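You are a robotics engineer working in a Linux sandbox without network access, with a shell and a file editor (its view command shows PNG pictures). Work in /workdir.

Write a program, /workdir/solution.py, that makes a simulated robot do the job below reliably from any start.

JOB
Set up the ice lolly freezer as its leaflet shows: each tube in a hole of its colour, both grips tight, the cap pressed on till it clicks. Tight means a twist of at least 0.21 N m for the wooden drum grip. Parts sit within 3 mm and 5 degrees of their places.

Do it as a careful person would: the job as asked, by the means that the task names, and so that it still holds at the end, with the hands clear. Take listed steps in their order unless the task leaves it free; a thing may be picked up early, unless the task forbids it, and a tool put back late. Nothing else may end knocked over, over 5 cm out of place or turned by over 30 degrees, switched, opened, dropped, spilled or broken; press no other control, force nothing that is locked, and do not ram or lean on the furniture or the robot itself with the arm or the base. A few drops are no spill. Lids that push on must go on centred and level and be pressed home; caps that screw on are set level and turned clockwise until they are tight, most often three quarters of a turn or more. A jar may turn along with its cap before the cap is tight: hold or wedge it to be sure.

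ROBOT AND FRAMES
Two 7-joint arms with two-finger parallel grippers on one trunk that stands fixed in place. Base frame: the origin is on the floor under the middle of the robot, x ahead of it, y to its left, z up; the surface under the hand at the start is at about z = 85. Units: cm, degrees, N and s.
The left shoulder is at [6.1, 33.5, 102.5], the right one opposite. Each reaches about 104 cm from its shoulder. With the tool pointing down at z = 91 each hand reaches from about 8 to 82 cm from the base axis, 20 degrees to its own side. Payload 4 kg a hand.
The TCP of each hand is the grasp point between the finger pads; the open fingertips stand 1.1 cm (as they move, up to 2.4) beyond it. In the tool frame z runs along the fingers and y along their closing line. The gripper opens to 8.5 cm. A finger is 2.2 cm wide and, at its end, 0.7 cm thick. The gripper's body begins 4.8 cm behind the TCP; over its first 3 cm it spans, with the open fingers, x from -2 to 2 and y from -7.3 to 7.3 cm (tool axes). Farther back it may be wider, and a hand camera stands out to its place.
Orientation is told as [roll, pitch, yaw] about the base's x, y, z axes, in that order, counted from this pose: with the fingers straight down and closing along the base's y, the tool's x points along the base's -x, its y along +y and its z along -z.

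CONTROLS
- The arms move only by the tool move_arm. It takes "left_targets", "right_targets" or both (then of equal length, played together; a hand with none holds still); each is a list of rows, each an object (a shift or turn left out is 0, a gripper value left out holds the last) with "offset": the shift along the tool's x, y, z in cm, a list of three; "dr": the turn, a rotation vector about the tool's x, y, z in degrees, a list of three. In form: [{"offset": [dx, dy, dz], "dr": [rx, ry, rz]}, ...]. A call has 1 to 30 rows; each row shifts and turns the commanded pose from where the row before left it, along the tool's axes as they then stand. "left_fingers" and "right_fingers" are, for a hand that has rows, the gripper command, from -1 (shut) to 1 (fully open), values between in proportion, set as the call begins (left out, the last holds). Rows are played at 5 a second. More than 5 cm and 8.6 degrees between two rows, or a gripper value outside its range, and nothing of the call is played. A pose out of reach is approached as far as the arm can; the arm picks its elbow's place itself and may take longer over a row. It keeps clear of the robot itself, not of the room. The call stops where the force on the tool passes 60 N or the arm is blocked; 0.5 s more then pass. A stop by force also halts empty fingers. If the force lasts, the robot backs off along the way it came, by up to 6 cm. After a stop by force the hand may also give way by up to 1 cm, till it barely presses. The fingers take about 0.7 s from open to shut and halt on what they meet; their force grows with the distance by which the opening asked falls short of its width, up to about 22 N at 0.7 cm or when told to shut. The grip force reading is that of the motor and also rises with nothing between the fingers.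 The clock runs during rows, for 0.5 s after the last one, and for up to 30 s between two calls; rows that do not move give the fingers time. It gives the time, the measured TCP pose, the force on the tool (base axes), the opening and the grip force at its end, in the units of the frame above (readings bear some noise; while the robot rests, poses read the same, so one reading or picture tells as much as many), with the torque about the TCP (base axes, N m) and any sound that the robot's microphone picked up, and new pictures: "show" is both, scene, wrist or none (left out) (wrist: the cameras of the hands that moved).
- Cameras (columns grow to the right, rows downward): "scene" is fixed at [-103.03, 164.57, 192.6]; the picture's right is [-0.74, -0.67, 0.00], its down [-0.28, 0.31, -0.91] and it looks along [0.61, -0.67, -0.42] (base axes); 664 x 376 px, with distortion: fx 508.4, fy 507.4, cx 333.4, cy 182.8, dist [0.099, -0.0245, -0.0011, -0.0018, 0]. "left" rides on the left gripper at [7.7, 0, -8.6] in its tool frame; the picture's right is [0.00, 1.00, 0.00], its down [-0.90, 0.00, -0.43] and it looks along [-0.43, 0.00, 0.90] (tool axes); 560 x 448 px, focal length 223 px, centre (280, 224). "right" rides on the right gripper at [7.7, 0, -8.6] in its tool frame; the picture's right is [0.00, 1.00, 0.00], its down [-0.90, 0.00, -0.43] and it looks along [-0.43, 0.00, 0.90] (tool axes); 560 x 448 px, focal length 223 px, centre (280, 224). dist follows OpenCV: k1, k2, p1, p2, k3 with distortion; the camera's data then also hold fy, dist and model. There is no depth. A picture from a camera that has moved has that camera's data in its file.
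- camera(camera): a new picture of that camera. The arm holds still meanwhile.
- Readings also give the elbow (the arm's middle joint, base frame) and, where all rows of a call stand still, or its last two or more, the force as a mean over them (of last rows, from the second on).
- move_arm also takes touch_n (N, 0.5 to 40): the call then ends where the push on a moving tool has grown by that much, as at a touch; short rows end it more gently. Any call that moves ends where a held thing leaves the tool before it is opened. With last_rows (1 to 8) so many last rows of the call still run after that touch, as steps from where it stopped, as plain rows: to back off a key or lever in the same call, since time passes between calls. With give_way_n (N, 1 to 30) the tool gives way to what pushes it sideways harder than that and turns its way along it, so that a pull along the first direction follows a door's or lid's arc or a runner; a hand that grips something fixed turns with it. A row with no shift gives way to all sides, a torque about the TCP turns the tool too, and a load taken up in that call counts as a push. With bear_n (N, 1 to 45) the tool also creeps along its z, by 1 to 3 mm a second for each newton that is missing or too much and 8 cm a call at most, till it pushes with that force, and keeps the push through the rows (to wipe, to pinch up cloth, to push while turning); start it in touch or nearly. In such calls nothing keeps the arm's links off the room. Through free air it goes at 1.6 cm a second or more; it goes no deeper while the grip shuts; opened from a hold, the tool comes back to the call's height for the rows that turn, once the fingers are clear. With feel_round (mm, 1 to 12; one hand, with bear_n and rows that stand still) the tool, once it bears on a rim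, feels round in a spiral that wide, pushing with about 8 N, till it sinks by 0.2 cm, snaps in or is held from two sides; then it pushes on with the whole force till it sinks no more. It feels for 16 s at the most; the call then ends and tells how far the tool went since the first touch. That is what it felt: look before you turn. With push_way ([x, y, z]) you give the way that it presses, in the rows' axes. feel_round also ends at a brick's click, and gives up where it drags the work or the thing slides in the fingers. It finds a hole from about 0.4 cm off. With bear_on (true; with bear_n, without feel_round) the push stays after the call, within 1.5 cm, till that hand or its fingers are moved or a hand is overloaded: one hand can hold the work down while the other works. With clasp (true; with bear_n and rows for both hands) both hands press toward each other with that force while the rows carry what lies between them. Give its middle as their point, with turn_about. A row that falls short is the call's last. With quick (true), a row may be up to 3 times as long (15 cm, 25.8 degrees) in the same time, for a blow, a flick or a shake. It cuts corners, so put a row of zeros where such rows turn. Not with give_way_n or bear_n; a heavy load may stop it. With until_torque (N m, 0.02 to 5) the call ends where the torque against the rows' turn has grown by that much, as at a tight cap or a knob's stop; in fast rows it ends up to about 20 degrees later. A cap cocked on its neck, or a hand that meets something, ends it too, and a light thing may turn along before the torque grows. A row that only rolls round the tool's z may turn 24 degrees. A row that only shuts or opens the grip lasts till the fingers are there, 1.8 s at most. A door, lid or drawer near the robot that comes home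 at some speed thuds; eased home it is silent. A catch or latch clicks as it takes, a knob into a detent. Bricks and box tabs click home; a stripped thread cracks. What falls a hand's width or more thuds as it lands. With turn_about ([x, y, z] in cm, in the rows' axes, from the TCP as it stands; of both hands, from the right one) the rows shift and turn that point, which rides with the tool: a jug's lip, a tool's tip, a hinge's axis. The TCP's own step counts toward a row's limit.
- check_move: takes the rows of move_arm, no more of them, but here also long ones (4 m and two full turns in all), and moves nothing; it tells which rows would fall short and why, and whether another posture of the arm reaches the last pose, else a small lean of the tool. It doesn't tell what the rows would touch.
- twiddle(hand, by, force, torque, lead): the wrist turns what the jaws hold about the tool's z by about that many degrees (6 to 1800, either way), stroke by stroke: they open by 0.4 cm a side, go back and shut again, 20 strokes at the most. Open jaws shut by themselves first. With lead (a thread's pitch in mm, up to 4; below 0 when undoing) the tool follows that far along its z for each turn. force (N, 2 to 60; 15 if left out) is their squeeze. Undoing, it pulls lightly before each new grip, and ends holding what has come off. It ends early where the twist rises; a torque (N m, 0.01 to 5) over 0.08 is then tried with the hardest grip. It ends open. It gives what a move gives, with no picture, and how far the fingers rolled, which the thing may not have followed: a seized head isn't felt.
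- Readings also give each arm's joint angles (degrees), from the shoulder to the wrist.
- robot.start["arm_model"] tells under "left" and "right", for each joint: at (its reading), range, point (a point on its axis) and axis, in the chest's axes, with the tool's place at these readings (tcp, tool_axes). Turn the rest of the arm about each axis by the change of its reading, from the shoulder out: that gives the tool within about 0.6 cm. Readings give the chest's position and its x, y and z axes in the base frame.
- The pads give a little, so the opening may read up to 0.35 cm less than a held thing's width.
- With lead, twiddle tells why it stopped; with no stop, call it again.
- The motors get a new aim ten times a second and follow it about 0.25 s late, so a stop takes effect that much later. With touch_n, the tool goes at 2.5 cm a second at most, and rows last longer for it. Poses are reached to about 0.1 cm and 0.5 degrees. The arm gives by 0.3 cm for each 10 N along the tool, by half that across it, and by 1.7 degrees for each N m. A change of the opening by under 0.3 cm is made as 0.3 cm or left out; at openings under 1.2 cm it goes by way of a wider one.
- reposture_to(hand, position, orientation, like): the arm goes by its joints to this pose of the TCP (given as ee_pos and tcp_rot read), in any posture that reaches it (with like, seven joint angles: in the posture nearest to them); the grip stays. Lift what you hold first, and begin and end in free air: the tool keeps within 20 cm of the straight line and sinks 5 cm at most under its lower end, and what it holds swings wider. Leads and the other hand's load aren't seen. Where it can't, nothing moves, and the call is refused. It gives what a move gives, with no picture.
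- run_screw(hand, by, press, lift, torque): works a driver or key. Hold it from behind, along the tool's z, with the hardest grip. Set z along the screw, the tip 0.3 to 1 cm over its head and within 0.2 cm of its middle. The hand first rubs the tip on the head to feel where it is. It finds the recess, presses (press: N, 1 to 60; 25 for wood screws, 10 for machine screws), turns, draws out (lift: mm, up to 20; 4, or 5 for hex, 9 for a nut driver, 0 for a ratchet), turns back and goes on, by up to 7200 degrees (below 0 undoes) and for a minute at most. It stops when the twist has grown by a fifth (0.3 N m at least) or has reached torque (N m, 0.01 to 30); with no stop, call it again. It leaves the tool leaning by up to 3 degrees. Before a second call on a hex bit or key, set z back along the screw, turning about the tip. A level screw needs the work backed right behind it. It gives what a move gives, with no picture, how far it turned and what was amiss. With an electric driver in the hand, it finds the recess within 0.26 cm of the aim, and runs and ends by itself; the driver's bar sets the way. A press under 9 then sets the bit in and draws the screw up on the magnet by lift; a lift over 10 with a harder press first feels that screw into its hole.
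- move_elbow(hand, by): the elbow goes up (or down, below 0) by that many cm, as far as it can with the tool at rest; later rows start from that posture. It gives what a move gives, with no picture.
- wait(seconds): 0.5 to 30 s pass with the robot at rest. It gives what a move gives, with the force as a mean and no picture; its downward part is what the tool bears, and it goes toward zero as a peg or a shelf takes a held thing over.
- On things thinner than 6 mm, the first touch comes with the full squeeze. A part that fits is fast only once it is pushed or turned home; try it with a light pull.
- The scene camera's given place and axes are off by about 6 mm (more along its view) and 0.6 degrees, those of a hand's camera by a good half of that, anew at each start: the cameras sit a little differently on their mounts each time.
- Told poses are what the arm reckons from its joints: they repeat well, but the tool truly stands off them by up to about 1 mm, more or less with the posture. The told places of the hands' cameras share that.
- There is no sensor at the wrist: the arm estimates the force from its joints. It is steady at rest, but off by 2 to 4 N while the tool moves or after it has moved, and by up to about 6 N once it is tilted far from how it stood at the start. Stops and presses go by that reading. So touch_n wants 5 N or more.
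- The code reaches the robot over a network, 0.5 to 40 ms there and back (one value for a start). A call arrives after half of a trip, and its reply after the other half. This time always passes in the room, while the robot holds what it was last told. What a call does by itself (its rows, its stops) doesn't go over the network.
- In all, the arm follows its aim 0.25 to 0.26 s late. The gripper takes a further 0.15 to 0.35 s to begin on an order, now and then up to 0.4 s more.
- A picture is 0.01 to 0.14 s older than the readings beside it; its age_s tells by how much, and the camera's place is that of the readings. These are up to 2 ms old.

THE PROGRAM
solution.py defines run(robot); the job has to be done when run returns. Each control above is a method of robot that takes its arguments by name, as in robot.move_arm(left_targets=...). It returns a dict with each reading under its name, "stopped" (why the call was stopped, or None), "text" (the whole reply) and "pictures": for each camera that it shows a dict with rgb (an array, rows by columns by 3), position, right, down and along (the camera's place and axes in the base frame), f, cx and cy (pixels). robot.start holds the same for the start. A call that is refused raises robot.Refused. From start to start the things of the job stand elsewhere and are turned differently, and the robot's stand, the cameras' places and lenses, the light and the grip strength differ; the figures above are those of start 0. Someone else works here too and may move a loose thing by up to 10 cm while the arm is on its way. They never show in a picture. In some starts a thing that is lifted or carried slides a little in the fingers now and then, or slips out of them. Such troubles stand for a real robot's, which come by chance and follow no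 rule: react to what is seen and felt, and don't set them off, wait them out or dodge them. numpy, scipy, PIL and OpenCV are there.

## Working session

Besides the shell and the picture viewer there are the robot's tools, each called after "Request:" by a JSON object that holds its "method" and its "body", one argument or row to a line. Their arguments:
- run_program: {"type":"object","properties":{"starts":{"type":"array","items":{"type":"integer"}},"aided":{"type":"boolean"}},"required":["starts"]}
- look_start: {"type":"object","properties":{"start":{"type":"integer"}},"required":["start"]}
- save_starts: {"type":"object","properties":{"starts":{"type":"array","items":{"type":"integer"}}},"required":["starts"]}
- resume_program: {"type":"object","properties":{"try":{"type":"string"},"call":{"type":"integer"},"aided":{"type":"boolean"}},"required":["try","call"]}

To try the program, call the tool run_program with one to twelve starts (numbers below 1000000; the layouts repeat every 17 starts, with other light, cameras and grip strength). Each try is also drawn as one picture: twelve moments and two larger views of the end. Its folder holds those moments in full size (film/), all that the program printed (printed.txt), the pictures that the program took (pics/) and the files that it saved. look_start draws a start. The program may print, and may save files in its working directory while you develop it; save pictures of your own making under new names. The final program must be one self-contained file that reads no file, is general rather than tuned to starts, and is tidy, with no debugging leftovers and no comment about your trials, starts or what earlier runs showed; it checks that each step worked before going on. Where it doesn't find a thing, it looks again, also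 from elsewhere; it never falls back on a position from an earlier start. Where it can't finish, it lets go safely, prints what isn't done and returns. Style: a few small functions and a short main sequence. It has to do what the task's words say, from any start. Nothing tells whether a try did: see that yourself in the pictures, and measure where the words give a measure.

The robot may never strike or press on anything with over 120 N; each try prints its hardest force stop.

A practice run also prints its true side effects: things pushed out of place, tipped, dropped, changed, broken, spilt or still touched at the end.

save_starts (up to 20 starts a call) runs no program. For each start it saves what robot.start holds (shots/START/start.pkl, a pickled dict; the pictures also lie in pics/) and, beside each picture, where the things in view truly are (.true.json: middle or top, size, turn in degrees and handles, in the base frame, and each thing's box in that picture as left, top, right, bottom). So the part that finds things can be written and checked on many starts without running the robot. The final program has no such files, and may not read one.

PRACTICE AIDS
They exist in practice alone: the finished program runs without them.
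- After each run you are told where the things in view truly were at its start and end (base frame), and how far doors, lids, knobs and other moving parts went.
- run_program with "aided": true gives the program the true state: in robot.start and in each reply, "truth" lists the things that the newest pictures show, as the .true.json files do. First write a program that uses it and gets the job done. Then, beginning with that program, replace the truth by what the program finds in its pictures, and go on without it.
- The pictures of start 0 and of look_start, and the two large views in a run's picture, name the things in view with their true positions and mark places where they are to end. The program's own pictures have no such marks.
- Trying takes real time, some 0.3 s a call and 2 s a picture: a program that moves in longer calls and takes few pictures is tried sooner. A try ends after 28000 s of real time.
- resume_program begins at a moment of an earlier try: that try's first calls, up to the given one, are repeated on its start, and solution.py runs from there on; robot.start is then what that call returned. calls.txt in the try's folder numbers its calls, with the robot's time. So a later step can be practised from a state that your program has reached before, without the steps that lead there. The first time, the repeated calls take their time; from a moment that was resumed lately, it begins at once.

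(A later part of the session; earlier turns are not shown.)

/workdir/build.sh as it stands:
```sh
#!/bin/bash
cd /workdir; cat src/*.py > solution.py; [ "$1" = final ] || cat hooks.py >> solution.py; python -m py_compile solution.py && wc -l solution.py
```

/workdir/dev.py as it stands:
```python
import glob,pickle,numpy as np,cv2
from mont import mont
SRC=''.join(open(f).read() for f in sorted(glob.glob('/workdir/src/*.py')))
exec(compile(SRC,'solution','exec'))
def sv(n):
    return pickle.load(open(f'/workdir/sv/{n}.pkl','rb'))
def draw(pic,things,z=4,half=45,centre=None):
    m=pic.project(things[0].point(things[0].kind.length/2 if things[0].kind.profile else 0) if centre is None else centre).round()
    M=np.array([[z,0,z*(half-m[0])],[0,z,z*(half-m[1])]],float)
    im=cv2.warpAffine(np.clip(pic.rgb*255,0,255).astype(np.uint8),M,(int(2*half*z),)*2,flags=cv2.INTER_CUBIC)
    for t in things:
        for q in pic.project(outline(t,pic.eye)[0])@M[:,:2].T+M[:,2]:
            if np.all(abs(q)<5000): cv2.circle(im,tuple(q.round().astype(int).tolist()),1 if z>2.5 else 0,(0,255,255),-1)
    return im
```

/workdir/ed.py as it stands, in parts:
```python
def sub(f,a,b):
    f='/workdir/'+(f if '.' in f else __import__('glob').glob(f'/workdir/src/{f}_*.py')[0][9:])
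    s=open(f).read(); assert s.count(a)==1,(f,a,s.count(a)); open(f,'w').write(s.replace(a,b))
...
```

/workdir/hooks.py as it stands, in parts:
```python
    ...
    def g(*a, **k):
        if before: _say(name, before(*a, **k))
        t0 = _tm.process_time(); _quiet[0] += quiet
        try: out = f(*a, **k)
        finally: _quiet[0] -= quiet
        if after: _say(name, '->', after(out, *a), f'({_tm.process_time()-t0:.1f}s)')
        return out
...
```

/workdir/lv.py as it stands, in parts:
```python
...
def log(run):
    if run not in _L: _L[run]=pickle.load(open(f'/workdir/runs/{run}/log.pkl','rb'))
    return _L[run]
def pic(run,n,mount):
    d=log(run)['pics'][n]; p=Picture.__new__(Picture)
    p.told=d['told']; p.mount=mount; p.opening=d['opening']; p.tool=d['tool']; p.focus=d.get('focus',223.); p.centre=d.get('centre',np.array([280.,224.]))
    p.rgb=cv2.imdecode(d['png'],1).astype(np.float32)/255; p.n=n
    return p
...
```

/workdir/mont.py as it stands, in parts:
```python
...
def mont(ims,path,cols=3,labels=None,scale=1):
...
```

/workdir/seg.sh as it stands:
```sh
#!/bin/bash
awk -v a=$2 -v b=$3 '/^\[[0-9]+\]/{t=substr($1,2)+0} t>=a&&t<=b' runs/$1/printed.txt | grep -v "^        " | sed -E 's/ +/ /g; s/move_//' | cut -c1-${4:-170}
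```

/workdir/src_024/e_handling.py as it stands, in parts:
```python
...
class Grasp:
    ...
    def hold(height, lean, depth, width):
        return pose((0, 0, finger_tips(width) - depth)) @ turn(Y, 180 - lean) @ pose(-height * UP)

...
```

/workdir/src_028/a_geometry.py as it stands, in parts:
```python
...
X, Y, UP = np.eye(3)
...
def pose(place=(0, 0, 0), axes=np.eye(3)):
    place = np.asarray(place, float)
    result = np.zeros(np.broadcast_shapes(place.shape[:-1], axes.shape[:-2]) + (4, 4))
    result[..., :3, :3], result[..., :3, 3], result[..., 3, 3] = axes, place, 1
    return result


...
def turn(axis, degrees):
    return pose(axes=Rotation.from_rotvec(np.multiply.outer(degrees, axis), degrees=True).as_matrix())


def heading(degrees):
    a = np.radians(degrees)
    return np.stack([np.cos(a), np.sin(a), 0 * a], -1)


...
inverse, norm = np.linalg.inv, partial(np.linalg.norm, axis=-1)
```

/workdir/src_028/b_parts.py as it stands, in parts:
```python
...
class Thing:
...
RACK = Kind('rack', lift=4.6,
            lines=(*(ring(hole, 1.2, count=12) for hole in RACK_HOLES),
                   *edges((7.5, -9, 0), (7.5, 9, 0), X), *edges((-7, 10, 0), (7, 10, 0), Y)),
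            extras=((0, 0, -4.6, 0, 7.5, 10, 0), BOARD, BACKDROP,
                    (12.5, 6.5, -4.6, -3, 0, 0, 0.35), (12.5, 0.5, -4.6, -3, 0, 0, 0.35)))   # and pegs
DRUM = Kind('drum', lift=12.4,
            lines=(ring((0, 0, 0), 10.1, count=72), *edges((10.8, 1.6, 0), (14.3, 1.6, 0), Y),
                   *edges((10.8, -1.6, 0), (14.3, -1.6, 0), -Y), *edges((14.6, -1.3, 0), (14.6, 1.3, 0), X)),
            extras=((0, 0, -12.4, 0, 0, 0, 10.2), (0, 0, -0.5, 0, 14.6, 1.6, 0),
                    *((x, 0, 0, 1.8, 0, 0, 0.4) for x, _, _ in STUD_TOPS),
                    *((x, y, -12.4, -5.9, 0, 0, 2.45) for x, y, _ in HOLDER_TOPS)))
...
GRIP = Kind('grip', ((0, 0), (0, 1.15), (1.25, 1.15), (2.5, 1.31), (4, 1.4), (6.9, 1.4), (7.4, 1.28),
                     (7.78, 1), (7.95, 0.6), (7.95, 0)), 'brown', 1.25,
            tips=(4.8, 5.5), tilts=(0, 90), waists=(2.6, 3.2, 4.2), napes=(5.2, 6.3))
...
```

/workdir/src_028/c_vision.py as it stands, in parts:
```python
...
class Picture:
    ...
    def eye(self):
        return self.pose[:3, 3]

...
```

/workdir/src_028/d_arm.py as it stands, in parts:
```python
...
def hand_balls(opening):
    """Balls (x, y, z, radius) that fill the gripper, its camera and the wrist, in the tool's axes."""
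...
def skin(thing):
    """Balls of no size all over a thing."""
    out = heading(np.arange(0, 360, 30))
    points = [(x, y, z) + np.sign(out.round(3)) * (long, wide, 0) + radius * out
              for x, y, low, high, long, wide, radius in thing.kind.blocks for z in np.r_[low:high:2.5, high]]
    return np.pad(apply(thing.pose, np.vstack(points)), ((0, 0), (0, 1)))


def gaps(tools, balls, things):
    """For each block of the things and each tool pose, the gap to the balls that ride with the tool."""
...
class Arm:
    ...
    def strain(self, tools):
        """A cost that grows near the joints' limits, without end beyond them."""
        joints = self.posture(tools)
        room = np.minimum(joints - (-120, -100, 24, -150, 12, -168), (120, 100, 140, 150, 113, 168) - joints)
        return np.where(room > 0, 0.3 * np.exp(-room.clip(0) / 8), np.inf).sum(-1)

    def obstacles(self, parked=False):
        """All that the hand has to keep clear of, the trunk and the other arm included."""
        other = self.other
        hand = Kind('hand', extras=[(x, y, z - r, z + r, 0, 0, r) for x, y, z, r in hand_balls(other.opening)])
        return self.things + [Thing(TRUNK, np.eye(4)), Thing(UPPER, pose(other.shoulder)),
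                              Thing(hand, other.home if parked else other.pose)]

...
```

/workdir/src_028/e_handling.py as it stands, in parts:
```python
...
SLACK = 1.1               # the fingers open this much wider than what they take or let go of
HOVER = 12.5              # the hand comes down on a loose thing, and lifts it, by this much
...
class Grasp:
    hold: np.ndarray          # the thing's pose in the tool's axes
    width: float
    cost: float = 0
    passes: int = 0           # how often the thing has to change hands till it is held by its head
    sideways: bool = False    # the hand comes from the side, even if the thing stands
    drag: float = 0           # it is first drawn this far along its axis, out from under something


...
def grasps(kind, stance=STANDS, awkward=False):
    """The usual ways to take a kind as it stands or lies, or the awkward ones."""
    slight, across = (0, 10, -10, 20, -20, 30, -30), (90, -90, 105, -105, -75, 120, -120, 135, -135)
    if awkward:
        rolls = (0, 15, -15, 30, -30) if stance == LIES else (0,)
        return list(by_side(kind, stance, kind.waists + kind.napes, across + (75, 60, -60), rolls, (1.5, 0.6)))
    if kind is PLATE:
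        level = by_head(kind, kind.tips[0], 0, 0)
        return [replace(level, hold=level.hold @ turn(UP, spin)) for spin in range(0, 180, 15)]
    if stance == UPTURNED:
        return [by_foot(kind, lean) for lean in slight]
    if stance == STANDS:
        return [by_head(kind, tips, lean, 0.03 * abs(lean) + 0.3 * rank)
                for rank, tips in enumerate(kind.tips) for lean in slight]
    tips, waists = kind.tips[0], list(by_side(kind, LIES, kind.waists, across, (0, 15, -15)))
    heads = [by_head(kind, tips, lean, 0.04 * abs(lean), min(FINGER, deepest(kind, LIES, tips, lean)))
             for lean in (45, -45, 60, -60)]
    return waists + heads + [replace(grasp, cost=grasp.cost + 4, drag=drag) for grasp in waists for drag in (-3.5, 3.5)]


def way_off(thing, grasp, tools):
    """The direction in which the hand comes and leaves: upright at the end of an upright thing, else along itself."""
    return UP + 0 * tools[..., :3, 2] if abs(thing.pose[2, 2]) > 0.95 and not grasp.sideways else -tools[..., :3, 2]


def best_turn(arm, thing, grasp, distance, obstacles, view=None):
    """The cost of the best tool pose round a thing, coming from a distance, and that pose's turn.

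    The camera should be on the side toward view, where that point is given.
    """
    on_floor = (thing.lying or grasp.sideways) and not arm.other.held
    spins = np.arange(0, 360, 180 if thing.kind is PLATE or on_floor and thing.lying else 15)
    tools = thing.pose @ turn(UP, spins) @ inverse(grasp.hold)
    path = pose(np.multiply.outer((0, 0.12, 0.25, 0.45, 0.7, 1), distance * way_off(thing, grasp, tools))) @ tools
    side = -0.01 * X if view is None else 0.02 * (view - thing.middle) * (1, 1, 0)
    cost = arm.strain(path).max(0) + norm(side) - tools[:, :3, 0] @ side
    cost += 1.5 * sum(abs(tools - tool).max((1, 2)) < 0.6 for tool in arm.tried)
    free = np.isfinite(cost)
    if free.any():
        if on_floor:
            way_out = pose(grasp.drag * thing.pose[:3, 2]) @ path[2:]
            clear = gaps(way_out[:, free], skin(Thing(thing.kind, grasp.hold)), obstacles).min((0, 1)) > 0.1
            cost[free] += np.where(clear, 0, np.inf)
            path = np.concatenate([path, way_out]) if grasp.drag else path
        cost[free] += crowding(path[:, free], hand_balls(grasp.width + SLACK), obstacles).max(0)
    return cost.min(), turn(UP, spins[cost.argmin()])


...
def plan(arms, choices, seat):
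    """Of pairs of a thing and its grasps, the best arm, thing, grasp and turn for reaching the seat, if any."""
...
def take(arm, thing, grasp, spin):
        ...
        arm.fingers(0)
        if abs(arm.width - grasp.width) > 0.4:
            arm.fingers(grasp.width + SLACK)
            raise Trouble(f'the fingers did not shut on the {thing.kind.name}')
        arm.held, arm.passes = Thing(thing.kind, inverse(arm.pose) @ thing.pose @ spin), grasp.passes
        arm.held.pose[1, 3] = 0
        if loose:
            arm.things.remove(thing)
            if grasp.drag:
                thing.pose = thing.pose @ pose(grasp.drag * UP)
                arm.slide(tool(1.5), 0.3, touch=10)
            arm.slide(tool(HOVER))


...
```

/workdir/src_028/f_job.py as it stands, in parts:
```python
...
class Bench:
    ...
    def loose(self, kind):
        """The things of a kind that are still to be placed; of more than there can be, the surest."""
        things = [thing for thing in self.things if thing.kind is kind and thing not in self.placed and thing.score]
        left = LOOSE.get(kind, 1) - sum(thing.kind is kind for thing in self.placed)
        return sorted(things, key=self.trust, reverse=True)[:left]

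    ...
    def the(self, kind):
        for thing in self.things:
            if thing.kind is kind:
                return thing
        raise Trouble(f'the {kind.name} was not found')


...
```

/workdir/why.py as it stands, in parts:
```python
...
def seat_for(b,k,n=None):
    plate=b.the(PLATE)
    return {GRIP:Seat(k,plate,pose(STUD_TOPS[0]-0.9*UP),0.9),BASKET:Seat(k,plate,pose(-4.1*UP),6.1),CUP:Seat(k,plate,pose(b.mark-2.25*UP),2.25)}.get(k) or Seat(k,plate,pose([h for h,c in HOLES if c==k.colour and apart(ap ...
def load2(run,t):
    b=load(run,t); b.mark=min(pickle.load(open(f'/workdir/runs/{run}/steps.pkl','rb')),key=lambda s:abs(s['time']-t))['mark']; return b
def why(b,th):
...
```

```bash
cd /workdir && ./seg.sh 034_start215 510 560 200 | head -50; grep -n "survey ->" -A22 runs/034_start215/printed.txt | grep -i "survey\|grip" | cut -c1-120 | head -70
```

```text
[512] l twiddl 0 [ 35.55 35.99 105.98] F [ 0.4 -0.1 0.5] w 4.08 q [ -5 -1 1 105 0 76 12] fingers rolled: 562.0 strokes: 6 stopped: the twist at the wrist rose to the torque asked for
[514] l a 5 [ 35.54 36.03 114.03] F [1.5 0.6 0.5] w 4.08 q [-4 -2 1 92 0 91 12]
[514] STEP 5 tighten True in 137
[516] l a 12 [ 35.42 17.7 107.39] F [1.6 0.6 0.4] w 4.08 q [ 13 4 -16 98 1 79 62]
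[517] fit#35 plate [35.55 22.94 99.62] ax[-0. 0. 1.] s0.83 moved [ 0.01 -0.02 -0. ] [ 0. -0. -0.] pics [54]
[517] fit#36 stud [ 35.47 9.98 100.03] ax[-0. 0. 1.] s0.50 moved [-0.04 0.03 0. ] [0. 0. 0.] pics [54]
[517] STEP 6 sight True in 4
[517] install ======== grip
[517] plan -> right grip [39.02 5.3 87.21] ax[-0.57 -0.82 0.01] s0.55 lean -75.0 foot [2.51 0. 2.82] p1 spin 0 (1.5s)
[522] l a 13 [ 35.1 56.01 120.14] F [ 0.9 -0.4 -0.3] w 4.08 q [-24 9 18 69 -3 103 42]
[523] r e 0 [ 34.91 -55.97 120.02] F [-1.7 1.1 2.1] w 3.88 q [-17 9 27 69 -4 103 43]
[527] r a 18 [ 40.69 1.31 100.94] F [0.2 1.9 1.7] w 3.88 q [ 29 20 -5 92 -20 60 28]
[528] r a 1 {'right_fingers': -0.12188235294117644} [ 40.69 1.3 100.94] F [0.1 1.8 1.6] w 3.88 q [ 29 20 -5 92 -20 60 28]
[529] fit#37 grip [38.97 5.21 87.13] ax[-0.57 -0.82 0. ] s0.51 moved [-0.04 -0.09 -0.08] [ 0.1 -0.1 0.2] pics [55]
[530] r a 5 [40.16 4.17 92.78] F [0.3 0.3 1.9] w 3.88 q [ 31 27 -8 99 -21 46 30]
[531] fit#38 grip [38.97 5.19 87.13] ax[-0.57 -0.82 0. ] s0.46 moved [-0. -0.02 0. ] [ 0.1 -0.1 -0.2] pics [55, 56]
[533] r a 8 {'touch_n': 8} [39.9 5.63 89.19] F [-0.7 -0.6 2.3] w 3.88 q [ 32 31 -8 100 -22 41 30]
[535] r a 1 {'right_fingers': -1.0} [39.88 5.63 89.2 ] F [-0.9 -0.6 2.1] w 2.75 q [ 32 31 -8 100 -22 41 30]
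[537] r a 7 [40.56 1.71 99.26] F [-1.2 2.2 0.4] w 0.0 q [ 28 21 -7 94 -20 57 29] stopped in row 7 (right hand): the held thing left the tool; the commanded pose is now the measured one
[537] r a 1 [ 40.71 1.06 100.85] F [1.8 1. 0.7] w 0.0 q [ 27 20 -7 93 -20 60 29]
Trouble: the grip has left the fingers
[542] r a 18 [ 35. -56. 120.05] F [0.2 2. 2.8] w 0.0 q [-20 8 23 69 -3 103 42]
[545] l a 16 [ 24.28 9.96 120.22] F [-0.7 0.6 -1.5] w 4.08 q [ 50 5 -31 80 28 110 -35]
[547] l e 0 [ 24.28 9.94 120.21] F [-0.8 0.4 -0.9] w 4.08 q [ 50 5 -31 80 28 110 -35]
[549] l a 6 [ 24.5 18.86 116.79] F [ 0.9 -0.4 -0.8] w 4.08 q [ 37 -32 1 112 -1 72 3]
[552] l a 6 [ 32.88 20.96 120.18] F [0. 1.1 0.3] w 4.08 q [ 31 4 36 82 -27 110 37]
[554] fit#39 grip [ 35.3 9.72 103.39] ax[-0. 0. 1.] s0.07 moved [-0.17 -0.27 0.29] [ 0. -0. -0.] pics [57, 58, 59]
[554] seated -> False (0.1s)
Trouble: the grip is not in its place
[555] l a 1 {'left_fingers': 1.0} [ 32.96 20.93 120.15] F [1.1 1.2 0.8] w 8.52 q [ 31 4 36 82 -27 110 36]
[556] l e 0 [ 32.97 20.94 120.15] F [1.1 1.1 0.8] w 8.52 q [ 31 4 36 82 -27 110 36]
[558] l a 9 [ 21.42 9.67 115.4 ] F [ 0.1 0.6 -0.5] w 8.52 q [ 59 -5 3 91 0 94 -57]
14:[35] survey -> left
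114:[223] survey -> right
122-        grip [45.72 -0.87 87.23] ax[-0.42 -0.91  0.02] s0.57
123-        grip [39.02  5.3  87.21] ax[-0.57 -0.82  0.01] s0.55
146:[286] survey -> left
154-        grip [45.72 -0.87 87.23] ax[-0.42 -0.91  0.02] s0.57
155-        grip [39.02  5.3  87.21] ax[-0.57 -0.82  0.01] s0.55
258:[582] survey -> left
295:[681] survey -> right
311-        grip [37.6   4.99 87.24] ax[-0.63 -0.78 -0.01] s0.46
314-[681] install ======== grip
391:[841] survey -> left
407-        grip [37.6   4.99 87.24] ax[-0.63 -0.78 -0.01] s0.46
425:[942] survey -> right
442-        grip [37.59  5.01 87.21] ax[-0.63 -0.78 -0.  ] s0.43
444-[942] install ======== grip
471:[1007] survey -> left
488-        grip [37.59  5.01 87.21] ax[-0.63 -0.78 -0.  ] s0.43
516:[1142] survey -> right
531-        grip [37.56  4.98 87.21] ax[-0.63 -0.78 -0.  ] s0.49
535-[1142] install ======== grip
562:[1206] survey -> left
577-        grip [37.56  4.98 87.21] ax[-0.63 -0.78 -0.  ] s0.49
607:[1343] survey -> right
623-        grip [37.57  4.98 87.22] ax[-0.63 -0.78 -0.01] s0.46
626-[1343] install ======== grip
653:[1405] survey -> left
669-        grip [37.57  4.98 87.22] ax[-0.63 -0.78 -0.01] s0.46
695:[1533] survey -> right
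710-        grip [37.59  4.98 87.23] ax[-0.63 -0.78 -0.01] s0.46
714-[1533] install ======== grip
743:[1596] survey -> left
758-        grip [37.59  4.98 87.23] ax[-0.63 -0.78 -0.01] s0.46
786:[1726] survey -> right
802-        grip [37.58  4.99 87.22] ax[-0.63 -0.78 -0.01] s0.44
805-[1726] install ======== grip
834:[1788] survey -> left
850-        grip [37.58  4.99 87.22] ax[-0.63 -0.78 -0.01] s0.44
879:[1920] survey -> right
891-        grip [37.59  5.   87.22] ax[-0.63 -0.78 -0.01] s0.50
898-[1920] install ======== grip
```

View /workdir/runs/034_start215/film.png

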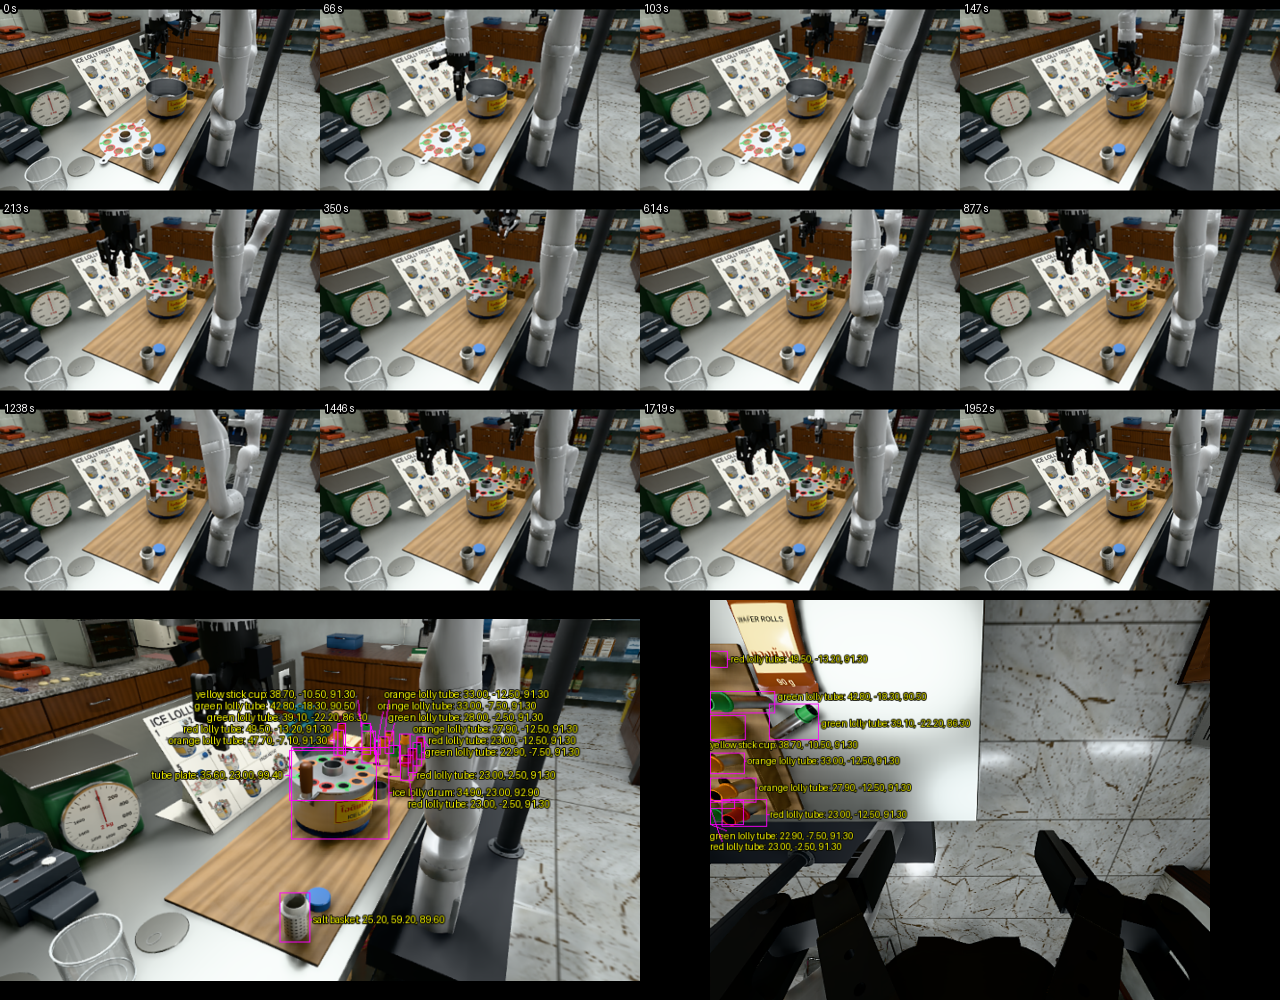

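```bash
cd /workdir && cat why.py cases.py | head -90; ./seg.sh 034_start215 940 960 200 | head -30
```

```text
from cases import *
np.set_printoptions(precision=2)
def seat_for(b,k,n=None):
    plate=b.the(PLATE)
    return {GRIP:Seat(k,plate,pose(STUD_TOPS[0]-0.9*UP),0.9),BASKET:Seat(k,plate,pose(-4.1*UP),6.1),CUP:Seat(k,plate,pose(b.mark-2.25*UP),2.25)}.get(k) or Seat(k,plate,pose([h for h,c in HOLES if c==k.colour and apart(apply(plate.pose,h[None])[0],b.placed)>1][0]-8.4*UP),8.4)
def load2(run,t):
    b=load(run,t); b.mark=min(pickle.load(open(f'/workdir/runs/{run}/steps.pkl','rb')),key=lambda s:abs(s['time']-t))['mark']; return b
def why(b,th):
    k=th.kind; R=[]
    for arm in b.arms:
        ob=[o for o in arm.obstacles() if o is not th]; names=[t.kind.name+(str(i) if t.kind is RACK else '') for t in ob for i,_ in enumerate(t.kind.blocks)]
        for g in grasps(k,th.stance)+grasps(k,th.stance,True):
            tools=th.pose@turn(UP,np.arange(0,360,180 if th.lying else 15))@inverse(g.hold)
            path=pose(np.multiply.outer((0,0.12,0.25,0.45,0.7,1),HOVER*way_off(th,g,tools)))@tools
            st=arm.strain(path).max(0); ok=np.isfinite(st)
            if not ok.any() or g.drag: continue
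            gp=gaps(path[:,ok],hand_balls(g.width+SLACK),ob).min(1); j=gp.min(0).argmax()
            out=gaps(path[2:,ok][:,j],skin(Thing(k,g.hold)),ob).min(1)
            pads=inverse(g.hold)@np.r_[0,0,finger_tips(g.width)-0.5,1]
            R.append((gp[:,j].min(),f"{arm.side[0]} h{pads[2]:.1f} lean{np.degrees(np.arccos(-g.hold[2,2])):.0f} tilt{np.degrees(np.arccos(-tools[ok][j,2,2])):.0f} gap {gp[:,j].min():.2f} {names[gp[:,j].argmin()]} out {out.min():.2f} {names[out.argmin()]}"))
    for r in sorted(R)[::-1][:3]: print('     ',r[1])
if __name__=='__main__':
  for s,t,name in [('108',4653,'orange tube'),('109',6459,'cup'),('111',3947,'orange tube'),('112',2422,'red tube'),('112',4810,'green tube'),('116',4598,'orange tube'),('116',5666,'cup'),('117',4085,'green tube')]:
    b=load2('025_start'+s,t); k=K[name]; print('==',s,name,'rack',b.the(RACK).middle)
    for th in b.loose(k):
        print('  ',th.middle,th.pose[:3,2],round(th.score,2),'near:',[(o.kind.name,o.middle.round(1).tolist(),round(o.score,2)) for o in b.things[1:] if o is not th and o not in b.placed and norm(o.middle-th.middle)<9]); why(b,th)
        print('      plan',[bool(plan(b.arms,[(th,grasps(k,th.stance,a))],seat_for(b,k))) for a in (False,True)])
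from dev import *
import sys,time
np.set_printoptions(precision=1,suppress=True,linewidth=200)
K={k.name:k for k in [*LOOSE,DRUM,PLATE,RACK,TABLE]}
class Rb:
    class Refused(Exception): pass
    start=pickle.load(open('/workdir/shots/0/start.pkl','rb'))
def load(run,t):
    st=min(pickle.load(open(f'/workdir/runs/{run}/steps.pkl','rb')),key=lambda s:abs(s['time']-t))
    b=Bench(Rb); b.things[:]=[Thing(K[k],p,s,u) for k,p,s,u in st['things']]; b.placed[:]=[b.things[i] for i in st['placed']]
    for a in b.arms: a.pose=a.aim=a.home
    return b
CASES=[('100',3116,'red tube',(47.9,1.3,87.1),(0.1,-0.99,0.05)),('102',2848,'orange tube',(39.3,6.5,91.3),(0,0,1)),('103',1366,'grip',(50.26,20.3,89.78),(0,0,1)),
 ('103',3072,'red tube',(28.65,14.05,87.1),(-0.34,0.94,0.05)),('103',4456,'cup',(15.18,-35.52,86.9),(0.43,-0.9,0)),('104',1088,'grip',(48.3,-12.64,87.2),(1,0,0)),
 ('105',2222,'red tube',(23.4,25.3,86.8),(-1,-0.03,-0.05)),('107',1742,'basket',(44.77,30.38,88.09),(-0.72,0.69,0.09)),('107',2699,'red tube',(38,4.9,91.1),(0.0,0.42,0.9)),('101',1679,'grip',(38.95,2.35,87.2),(0.99,0.16,0))]
def case(i):
    s,t,name,mid,ax=CASES[i]; b=load('024_start'+s,t); k=K[name]; ax=unit(np.array(ax,float))
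    b.things[:]=[o for o in b.things if not (o.kind is k and o not in b.placed and (norm(o.middle-mid)<3 or o.score<0.4))]
    th=Thing(k,frame(np.array(mid)-k.length/2*ax,ax,-UP if ax[2]<0.99 else X),0.6); b.things.append(th)
    return b,th
[941] r a 5 [ 50.51 -20.9 103.28] F [0.6 1.2 0.8] w 8.52 q [ 22 28 -8 76 21 87 -23]
[942] CLOSER [ 58.09 -24.9 ] ['orange tube [ 54.11 -27.29 87.41] ax[ 1. -0.01 0.03] s0.27'] pics [102, 103, 104]
[942] survey -> right
[942] install ======== grip
[942] plan -> None (3.5s)
[942] plan -> None (3.1s)
[942] make_room 
Trouble: the next part is not in sight and in reach
```

```bash
cd /workdir && export OMP_NUM_THREADS=1 && cat > w1.py <<'E'
from why import *
b=load2('034_start215',1952)
for t in b.things: print(t.kind.name,t.middle,t.pose[:3,2],round(t.score,2), t in b.placed)
print(b.the(RACK).pose, b.the(DRUM).pose)
for th in b.loose(GRIP):
    why(b,th)
E
python3 w1.py; ls runs/034_start215/pics | tail -3; cat lv.py
```

```text
table [0. 0. 0.] [0. 0. 1.] 1 False
drum [35.48 23.   98.13] [0. 0. 1.] 0.71 True
plate [35.53 22.96 99.63] [-0.  0.  1.] 0.75 True
grip [ 35.53  35.99 103.08] [-0.  0.  1.] 0.56 True
rack [27.93 -4.93 90.4 ] [0. 0. 1.] 0.61 False
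cap [24.95 51.24 86.64] [0. 0. 1.] 0.78 False
green tube [ 42.76 -18.23  90.5 ] [0. 0. 1.] 0.66 False
basket [25.14 59.25 89.65] [0. 0. 1.] 0.63 False
green tube [ 39.02 -22.17  86.4 ] [ 0.44 -0.9   0.03] 0.59 False
red tube [ 49.47 -13.12  91.3 ] [0. 0. 1.] 0.57 False
cup [ 38.64 -10.41  89.05] [0. 0. 1.] 0.55 False
orange tube [47.67 -7.01 91.3 ] [0. 0. 1.] 0.54 False
red tube [ 22.92 -12.46  91.3 ] [0. 0. 1.] 0.54 False
green tube [27.92 -2.43 91.3 ] [0. 0. 1.] 0.51 False
grip [37.59  5.   87.22] [-0.63 -0.78 -0.01] 0.5 False
red tube [22.92 -2.43 91.3 ] [0. 0. 1.] 0.5 False
red tube [22.9   2.54 91.3 ] [0. 0. 1.] 0.5 False
green tube [22.82 -7.49 91.3 ] [0. 0. 1.] 0.49 False
orange tube [ 32.94 -12.44  91.3 ] [0. 0. 1.] 0.45 False
orange tube [ 27.88 -12.5   91.3 ] [0. 0. 1.] 0.44 False
orange tube [32.93 -7.45 91.3 ] [0. 0. 1.] 0.41 False
[[ 1.   -0.    0.   27.93]
 [ 0.    1.    0.   -4.93]
 [ 0.    0.    1.   90.4 ]
 [ 0.    0.    0.    1.  ]] [[-0.    1.    0.   35.48]
 [-1.   -0.    0.   23.  ]
 [ 0.    0.    1.   98.13]
 [ 0.    0.    0.    1.  ]]
      r h2.7 lean75 tilt21 gap 0.48 rack1 out 0.00 rack0
      r h2.7 lean75 tilt21 gap 0.48 rack1 out 0.00 rack0
      l h2.7 lean75 tilt21 gap 0.48 rack1 out 0.00 rack0
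956_left.png
959_left.json
959_left.png
"""view fits of a run's log: python lv.py RUN fitno[:picidx] ..."""
from dev import *
import sys
KINDS={k.name:k for k in [*LOOSE,DRUM,PLATE,RACK,STUD,HOLDER,NECK]}
_L={}
def log(run):
    if run not in _L: _L[run]=pickle.load(open(f'/workdir/runs/{run}/log.pkl','rb'))
    return _L[run]
def pic(run,n,mount):
    d=log(run)['pics'][n]; p=Picture.__new__(Picture)
    p.told=d['told']; p.mount=mount; p.opening=d['opening']; p.tool=d['tool']; p.focus=d.get('focus',223.); p.centre=d.get('centre',np.array([280.,224.]))
    p.rgb=cv2.imdecode(d['png'],1).astype(np.float32)/255; p.n=n
    return p
def getfit(run,k):
    f=log(run)['fits'][k]; m=f['mount'].copy()
    return Thing(KINDS[f['kind']],f['start'].copy(),0,f['sunk']),Thing(KINDS[f['kind']],f['end'].copy(),f['score'],f['sunk']),[pic(run,n,m) for n in f['pics']],f['spread']
if __name__=='__main__':
    ims=[];labs=[];z,half,cols=2,80,4
    for a in sys.argv[1:]:
        if '_start' in a: run=a; continue
        if '=' in a: exec(a); continue
        k,*i=map(int,a.split(':')); s,e,P,_=getfit(run,k)
        for p in ([P[j] for j in i] or P): ims.append(draw(p,[e],z=z,half=half)); labs.append(f'{run[-3:]} #{k} p{p.n} {e.score:.2f}')
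    mont(ims,'/workdir/v/a.png',cols=cols,labels=labs)
```

```bash
cd /workdir && export OMP_NUM_THREADS=1 && cat > w1.py <<'E'
from why import *
b=load2('034_start215',1952)
th=b.loose(GRIP)[0]
for d in (0,-1,-1.5,-2,-2.5,-3,-3.5,1.5):
    gs=[replace(g,drag=d) for g in grasps(GRIP,LIES)+grasps(GRIP,LIES,True) if g.sideways and not g.drag]
    c=plan(b.arms,[(th,gs)],seat_for(b,GRIP))
    print(d, c and (c[0].side,c[2].cost,c[2].hold[:3,3]))
E
python3 w1.py; python3 - <<'E'
from lv import *
run='034_start215'
L=log(run)
for i,p in enumerate(L['pics']):
    if 1770<p['time']<1830: print(i,p['side'],round(p['time']),p['told'][:3,3].round(1))
E
```

```text
0 None
-1 None
-1.5 None
-2 None
-2.5 None
-3 None
-3.5 None
1.5 None
215 left 1774 [ 32.8  80.7 123.8]
216 left 1778 [ 49.8  78.7 123.4]
217 left 1782 [ 54.4  59.6 124. ]
218 left 1785 [ 54.6  35.6 124.1]
219 left 1788 [ 54.5  11.6 124. ]
220 right 1829 [ 29.   10.5 123.9]
```

```bash
cd /workdir && export OMP_NUM_THREADS=1 && cat > w1.py <<'E'
from why import *
from lv import log,pic
b=load2('034_start215',1952)
th=b.loose(GRIP)[0]; k=GRIP
for arm in b.arms:
  ob=[o for o in arm.obstacles() if o is not th]; names=[t.kind.name+str(i) for t in ob for i,_ in enumerate(t.kind.blocks)]
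  for g in grasps(k,LIES)+grasps(k,LIES,True):
    if g.drag: continue
    tools=th.pose@turn(UP,np.arange(0,360,180))@inverse(g.hold)
    path=pose(np.multiply.outer((0,0.12,0.25,0.45,0.7,1),HOVER*way_off(th,g,tools)))@tools
    st=arm.strain(path).max(0)
    for j in range(2):
        if not np.isfinite(st[j]): continue
        gp=gaps(path[:,j],hand_balls(g.width+SLACK),ob).min(1)
        if gp.min()<0.1: continue
        s=f"{arm.side[0]} {g.hold[:3,3]} lean{np.degrees(np.arctan2(g.hold[0,2],-g.hold[2,2])):.0f} gap {gp.min():.2f} {names[gp.argmin()]} |"
        for d in (0,-1,-2,-3.5):
            wo=pose(d*th.pose[:3,2])@path[2:,j]
            out=gaps(wo,skin(Thing(k,g.hold)),ob).min(1); h=gaps(wo,hand_balls(g.width+SLACK),ob).min(1)
            s+=f" d{d}: {out.min():.2f} {names[out.argmin()]} h {h.min():.2f} {names[h.argmin()]};"
        print(s)
ims=[draw(pic('034_start215',n,np.eye(4)),[th],z=2,half=110) for n in (219,220,221)]
mont(ims,'v/a.png',cols=3)
E
python3 w1.py
```

```text
l [2.51 0.   2.82] lean-75 gap 0.48 rack1 | d0: 0.00 rack0 h 0.83 rack0; d-1: 0.00 rack0 h 0.84 drum1; d-2: 0.15 rack0 h 0.07 drum1; d-3.5: 1.09 rack0 h -0.41 drum1;
l [3.09 0.   2.38] lean-75 gap 0.33 drum1 | d0: 0.00 rack0 h 0.36 rack0; d-1: 0.00 rack0 h -0.01 drum1; d-2: 0.00 rack0 h -0.52 drum1; d-3.5: 0.49 rack0 h -1.20 plate2;
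l [2.51 0.   2.82] lean-75 gap 0.48 rack1 | d0: 0.00 rack0 h 0.83 rack0; d-1: 0.00 rack0 h 0.84 drum1; d-2: 0.15 rack0 h 0.07 drum1; d-3.5: 1.09 rack0 h -0.41 drum1;
l [3.09 0.   2.38] lean-75 gap 0.33 drum1 | d0: 0.00 rack0 h 0.36 rack0; d-1: 0.00 rack0 h -0.01 drum1; d-2: 0.00 rack0 h -0.52 drum1; d-3.5: 0.49 rack0 h -1.20 plate2;
l [3.09 0.   2.63] lean-75 gap 0.38 rack0 | d0: 0.00 rack0 h 0.38 rack0; d-1: 0.00 rack0 h -0.14 drum1; d-2: 0.00 rack0 h -0.58 drum1; d-3.5: 0.49 rack0 h -0.98 drum1;
r [2.51 0.   2.82] lean-75 gap 0.48 rack1 | d0: 0.00 rack0 h 0.83 rack0; d-1: 0.00 rack0 h 0.84 drum1; d-2: 0.15 rack0 h 0.07 drum1; d-3.5: 1.09 rack0 h -0.41 drum1;
r [3.09 0.   2.38] lean-75 gap 0.33 drum1 | d0: 0.00 rack0 h 0.36 rack0; d-1: 0.00 rack0 h -0.01 drum1; d-2: 0.00 rack0 h -0.52 drum1; d-3.5: 0.49 rack0 h -1.20 plate2;
r [2.51 0.   2.82] lean-75 gap 0.48 rack1 | d0: 0.00 rack0 h 0.83 rack0; d-1: 0.00 rack0 h 0.84 drum1; d-2: 0.15 rack0 h 0.07 drum1; d-3.5: 1.09 rack0 h -0.41 drum1;
r [3.09 0.   2.38] lean-75 gap 0.33 drum1 | d0: 0.00 rack0 h 0.36 rack0; d-1: 0.00 rack0 h -0.01 drum1; d-2: 0.00 rack0 h -0.52 drum1; d-3.5: 0.49 rack0 h -1.20 plate2;
r [3.09 0.   2.63] lean-75 gap 0.38 rack0 | d0: 0.00 rack0 h 0.38 rack0; d-1: 0.00 rack0 h -0.14 drum1; d-2: 0.00 rack0 h -0.58 drum1; d-3.5: 0.49 rack0 h -0.98 drum1;
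```

View /workdir/v/a.png

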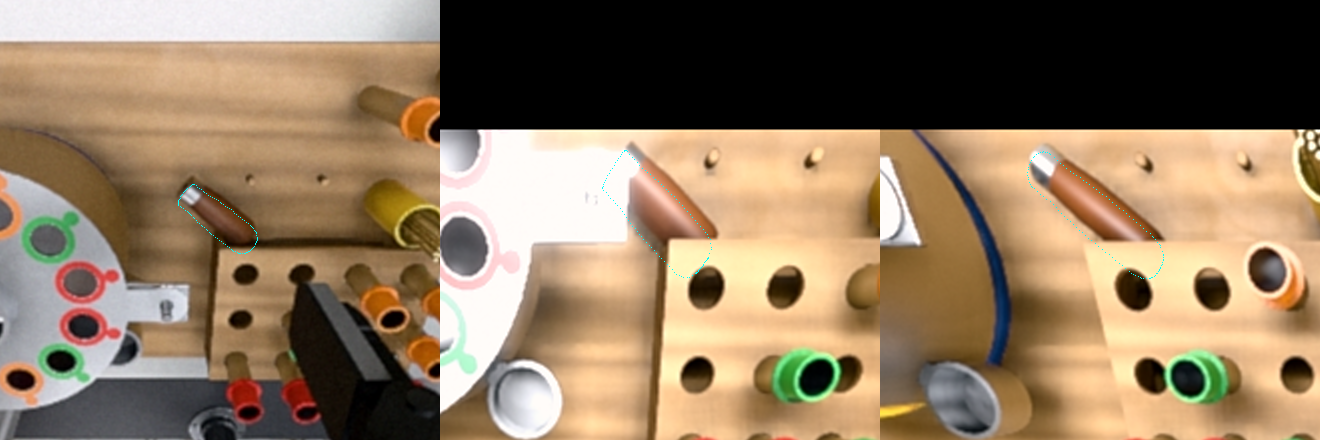

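```bash
cd /workdir && export OMP_NUM_THREADS=1 && cat ed.py | head -20 && cat > e38.py <<'E'
from ed import *
sub('e',"    drag: float = 0           # it is first drawn this far along its axis, out from under something",
        "    drag: tuple = (0, 0, 0)   # it is first drawn by this, in its own axes, out from under something")
sub('e',"""    return waists + heads + [replace(grasp, cost=grasp.cost + 4, drag=drag) for grasp in waists for drag in (-3.5, 3.5)]
""","""    return waists + heads + [replace(grasp, cost=grasp.cost + 4 + abs(across), drag=(0, across, along))
                             for grasp in waists for along, across, _ in 3.5 * heading(np.arange(0, 360, 45))]
""".replace('across','aside'))
sub('e',"way_out = pose(grasp.drag * thing.pose[:3, 2]) @ path[2:]","way_out = pose(thing.pose[:3, :3] @ grasp.drag) @ path[2:]")
sub('e',"if grasp.drag else path","if any(grasp.drag) else path")
sub('e',"""            if grasp.drag:
                thing.pose = thing.pose @ pose(grasp.drag * UP)""","""            if any(grasp.drag):
                thing.pose = thing.pose @ pose(grasp.drag)""")
E
python3 e38.py && ./build.sh && sed -i 's/or g.drag: continue/or any(g.drag): continue/' why.py && cat > w1.py <<'E'
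from why import *
b=load2('034_start215',1952)
th=b.loose(GRIP)[0]
t0=time.process_time()
c=plan(b.arms,[(th,grasps(GRIP,LIES))],seat_for(b,GRIP))
print(c and (c[0].side,c[2].cost,c[2].hold[:3,3],th.pose[:3,:3]@c[2].drag), time.process_time()-t0)
E
python3 w1.py; python3 why.py | cut -c1-160 | grep "==\|plan"
```

```text
def sub(f,a,b):
    f='/workdir/'+(f if '.' in f else __import__('glob').glob(f'/workdir/src/{f}_*.py')[0][9:])
    s=open(f).read(); assert s.count(a)==1,(f,a,s.count(a)); open(f,'w').write(s.replace(a,b))
def between(f,a,b,new):
    f='/workdir/'+(f if '.' in f else __import__('glob').glob(f'/workdir/src/{f}_*.py')[0][9:])
    s=open(f).read(); i=s.index(a); j=s.index(b,i+1) if b else len(s); open(f,'w').write(s[:i]+new+s[j:])
1550 solution.py
('right', np.float64(7.674873734152916), array([2.51, 0.  , 2.82]), array([3.48, 0.36, 0.01])) 6.954707383
== 108 orange tube rack [ 33.04 -19.73  90.4 ]
      plan [False, False]
== 109 cup rack [28.01 -9.92 90.4 ]
      plan [False, False]
== 111 orange tube rack [27.89  0.17 90.4 ]
      plan [True, True]
== 112 red tube rack [27.95 -9.96 90.4 ]
      plan [False, False]
      plan [False, False]
      plan [True, True]
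      plan [False, False]
== 112 green tube rack [27.96 -9.96 90.4 ]
      plan [True, True]
      plan [True, False]
      plan [True, False]
== 116 orange tube rack [ 38.06 -10.04  90.4 ]
      plan [False, False]
== 116 cup rack [ 38.05 -10.03  90.4 ]
      plan [False, False]
== 117 green tube rack [37.98 -5.01 90.4 ]
      plan [True, True]
      plan [False, False]
      plan [False, False]
      plan [False, False]/workdir/why.py:20: RuntimeWarning: invalid value encountered in arccos
  R.append((gp[:,j].min(),f"{arm.side[0]} h{pads[2]:.1f} lean{np.degrees(np.arccos(-g.hold[2,2])):.0f} tilt{np.degrees(np.arccos(-tools[ok][j,2,2])):.0f} gap {gp[:,j].min():.2f} {names[gp[:,j].argmin()]} out {out.min():.2f} {names[out.argmin()]}"))
```

```bash
cd /workdir && n=$(grep -n "does not go in" runs/034_start139/printed.txt | head -1 | cut -d: -f1); sed -n "$((n-22)),$((n+22))p" runs/034_start139/printed.txt | sed -E 's/ +/ /g' | cut -c1-190
```

```text
[918] l move_a 2 [ 28.9 -8.12 109.87] F [-0.5 1.3 0.7] w 3.35 q [ 60 15 -3 80 4 75 -20]
[918] l move_a 1 {'left_fingers': -0.17647058823529416} [ 28.9 -8.11 109.87] F [-0.6 1.2 0.6] w 3.35 q [ 60 15 -3 80 4 75 -20]
[919] fit#70 red tube [28.94 -8.27 91.26] ax[0. 0. 1.] s0.57 moved [-0.03 0.05 -0.04] [0. 0. 0.7] pics [87]
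[921] l move_a 5 [ 28.65 -8.03 101.29] F [-0.3 -0.4 1.3] w 3.35 q [ 62 17 -1 93 4 60 -22]
[922] fit#71 red tube [28.93 -8.26 91.17] ax[0. 0. 1.] s0.59 moved [-0. 0.01 -0.08] [0. 0. 1.2] pics [87, 88]
[924] l move_a 9 {'touch_n': 8} [28.67 -7.96 97.19] F [-1. 0.6 1.7] w 3.35 q [ 63 19 -1 98 5 53 -24]
[925] l move_a 1 {'left_fingers': -1.0} [28.69 -8. 97.2 ] F [0.1 0.1 1.4] w 2.33 q [ 63 19 -1 98 5 53 -24]
[927] l move_a 7 [ 28.67 -8.01 109.78] F [-1.1 0.2 -1.2] w 2.33 q [ 62 14 -2 81 4 75 -22]
[929] l move_a 3 [ 28.69 -8.01 120.75] F [-1.1 0.9 -0.4] w 2.33 q [ 62 16 -2 59 4 96 -21]
[932] l move_a 12 [ 39.09 29.17 124.24] F [-1.1 -0.3 0.4] w 2.33 q [ 30 -2 18 73 6 100 -26]
[933] l move_a 3 [ 39.05 29.1 113.18] F [-1.8 0. 1.2] w 2.33 q [ 30 -5 17 96 6 80 -29]
[934] check_hold #72 red tube lean 10.0 foot [-1.65 0. 11.41] -> lean 9.9 foot [-1.57 0.01 11.33] s0.63 (0.6s)
[934] fit#73 plate [41.51 22.15 99.64] ax[ 0. -0. 1.] s0.60 moved [-0.01 0.04 -0. ] [ 0. -0. 0.] pics [89]
[936] l move_a 6 {'touch_n': 8} [ 39.18 29.13 110.58] F [-0.8 1.1 1.7] w 2.33 q [ 29 -4 17 100 6 75 -28]
[939] l move_a 11 {'touch_n': 6} [ 39.23 29.1 109.17] F [-1.3 -0.2 1.6] w 2.29 q [ 29 -4 17 103 6 72 -29]
[943] l move_a 14 {'touch_n': 6} [ 39.26 29.11 102.35] F [-1. 1.2 1.9] w 2.29 q [ 28 -1 17 113 6 59 -28]
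[944] l move_a 8 {'touch_n': 6} [ 39.3 29.09 102.16] F [-0.5 1.7 0.9] w 2.29 q [ 28 -1 17 113 6 59 -28] stopped in row 6 (left hand): the force on the tool changed by as much as was asked; t
[944] lower -> short 0.46 aside [0.07 0. ] (0.0s)
[951] l move_a 2 {'bear_n': 7, 'feel_round': 4} [ 39.03 28.94 102.18] F [-1.2 1. 1.4] w 2.29 q [ 28 -2 16 115 7 58 -31] the left tool went since the first touch: [-0.31, -0.14, 0.02] stopped
[952] l move_a 7 {'touch_n': 6} [ 39.03 28.93 102.18] F [-1.2 0.9 1.3] w 2.29 q [ 28 -2 16 115 7 58 -31] stopped in row 5 (left hand): the force on the tool changed by as much as was asked; 
[952] lower -> short 0.48 aside [-0.2 -0.16] (0.0s)
[954] l move_a 6 [ 38.98 28.98 113.07] F [-0.6 0.4 -1.5] w 2.29 q [ 28 -6 14 97 7 78 -30]
Trouble: the red tube does not go in
[955] l move_a 1 [ 39.24 29.09 113.09] F [-1. 0.4 -0.6] w 2.29 q [ 27 -4 15 96 6 80 -28]
[955] check_hold #74 red tube lean 9.9 foot [-1.57 0.01 11.33] -> lean 9.9 foot [-1.74 -0.01 12.04] s0.64 (0.6s)
[955] fit#75 plate [41.5 22.15 99.64] ax[ 0. -0. 1.] s0.61 moved [-0.03 0.04 0. ] [-0. -0. 0.] pics [90]
[958] l move_a 4 {'touch_n': 8} [ 39.26 29.08 111.31] F [0.2 0.9 2.4] w 2.29 q [ 27 -4 15 99 6 77 -29]
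[960] l move_a 10 {'touch_n': 6} [ 39.22 29.06 109.85] F [-1.1 1.8 0.7] w 2.29 q [ 27 -4 15 101 6 74 -29]
[963] l move_a 14 {'touch_n': 6} [ 39.27 29.14 102.94] F [-0.3 0.4 2.5] w 2.29 q [ 26 -1 15 112 6 61 -29]
[966] l move_a 8 {'touch_n': 6} [ 39.27 29.1 102.27] F [-1.3 1.2 1.6] w 2.29 q [ 26 -1 15 113 6 59 -29]
[966] lower -> short -0.15 aside [0.02 0. ] (0.0s)
[967] l move_a 1 {'left_fingers': -0.19294117647058817} [ 39.27 29.1 102.27] F [-1.3 1.1 1.9] w 3.44 q [ 26 -1 15 113 6 59 -29]
[968] l move_a 2 [ 39.21 29.14 106.35] F [-1.6 0.8 0.2] w 3.44 q [ 26 -3 14 107 6 67 -29]
[970] l move_a 4 [ 39.25 29.03 113.86] F [-0.6 0.6 -0.2] w 3.44 q [ 26 -4 14 94 6 81 -28]
[970] fit#76 red tube [39.67 29.28 95.73] ax[ 0. -0. 1.] s0.86 moved [ 0.08 0.06 -0.04] [-0. -0. 0.] pics [91, 92]
[970] seated -> True (0.0s)
[970] install -> red tube [39.59 29.22 95.77] ax[ 0. -0. 1.] s0.86 (3.5s)
[970] STEP 15 set_part True in 57
[970] install ======== red tube
[970] plan -> left red tube [ 28.95 -13.32 91.3 ] ax[0. 0. 1.] s0.55 lean 10.0 foot [-1.68 0. 11.44] p0 spin 180 (0.3s)
[974] l move_a 14 [ 28.63 -13.32 109.86] F [-1.4 1.1 0.6] w 3.44 q [ 68 26 -4 65 11 86 -72]
[975] l move_a 1 {'left_fingers': -0.17647058823529416} [ 28.64 -13.27 109.87] F [-1.2 2.1 1.6] w 3.44 q [ 67 25 -4 65 11 86 -72]
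[976] fit#77 red tube [ 28.93 -13.29 91.26] ax[0. 0. 1.] s0.54 moved [-0.02 0.03 -0.04] [ 0. 0. -0.1] pics [93]
[977] l move_a 5 [ 28.57 -13.29 101.34] F [-0.2 -0.2 1.9] w 3.44 q [ 67 27 -4 78 12 72 -74]
[978] fit#78 red tube [ 28.92 -13.3 91.15] ax[0. 0. 1.] s0.58 moved [-0.01 -0. -0.11] [ 0. 0. -0.6] pics [93, 94]
```

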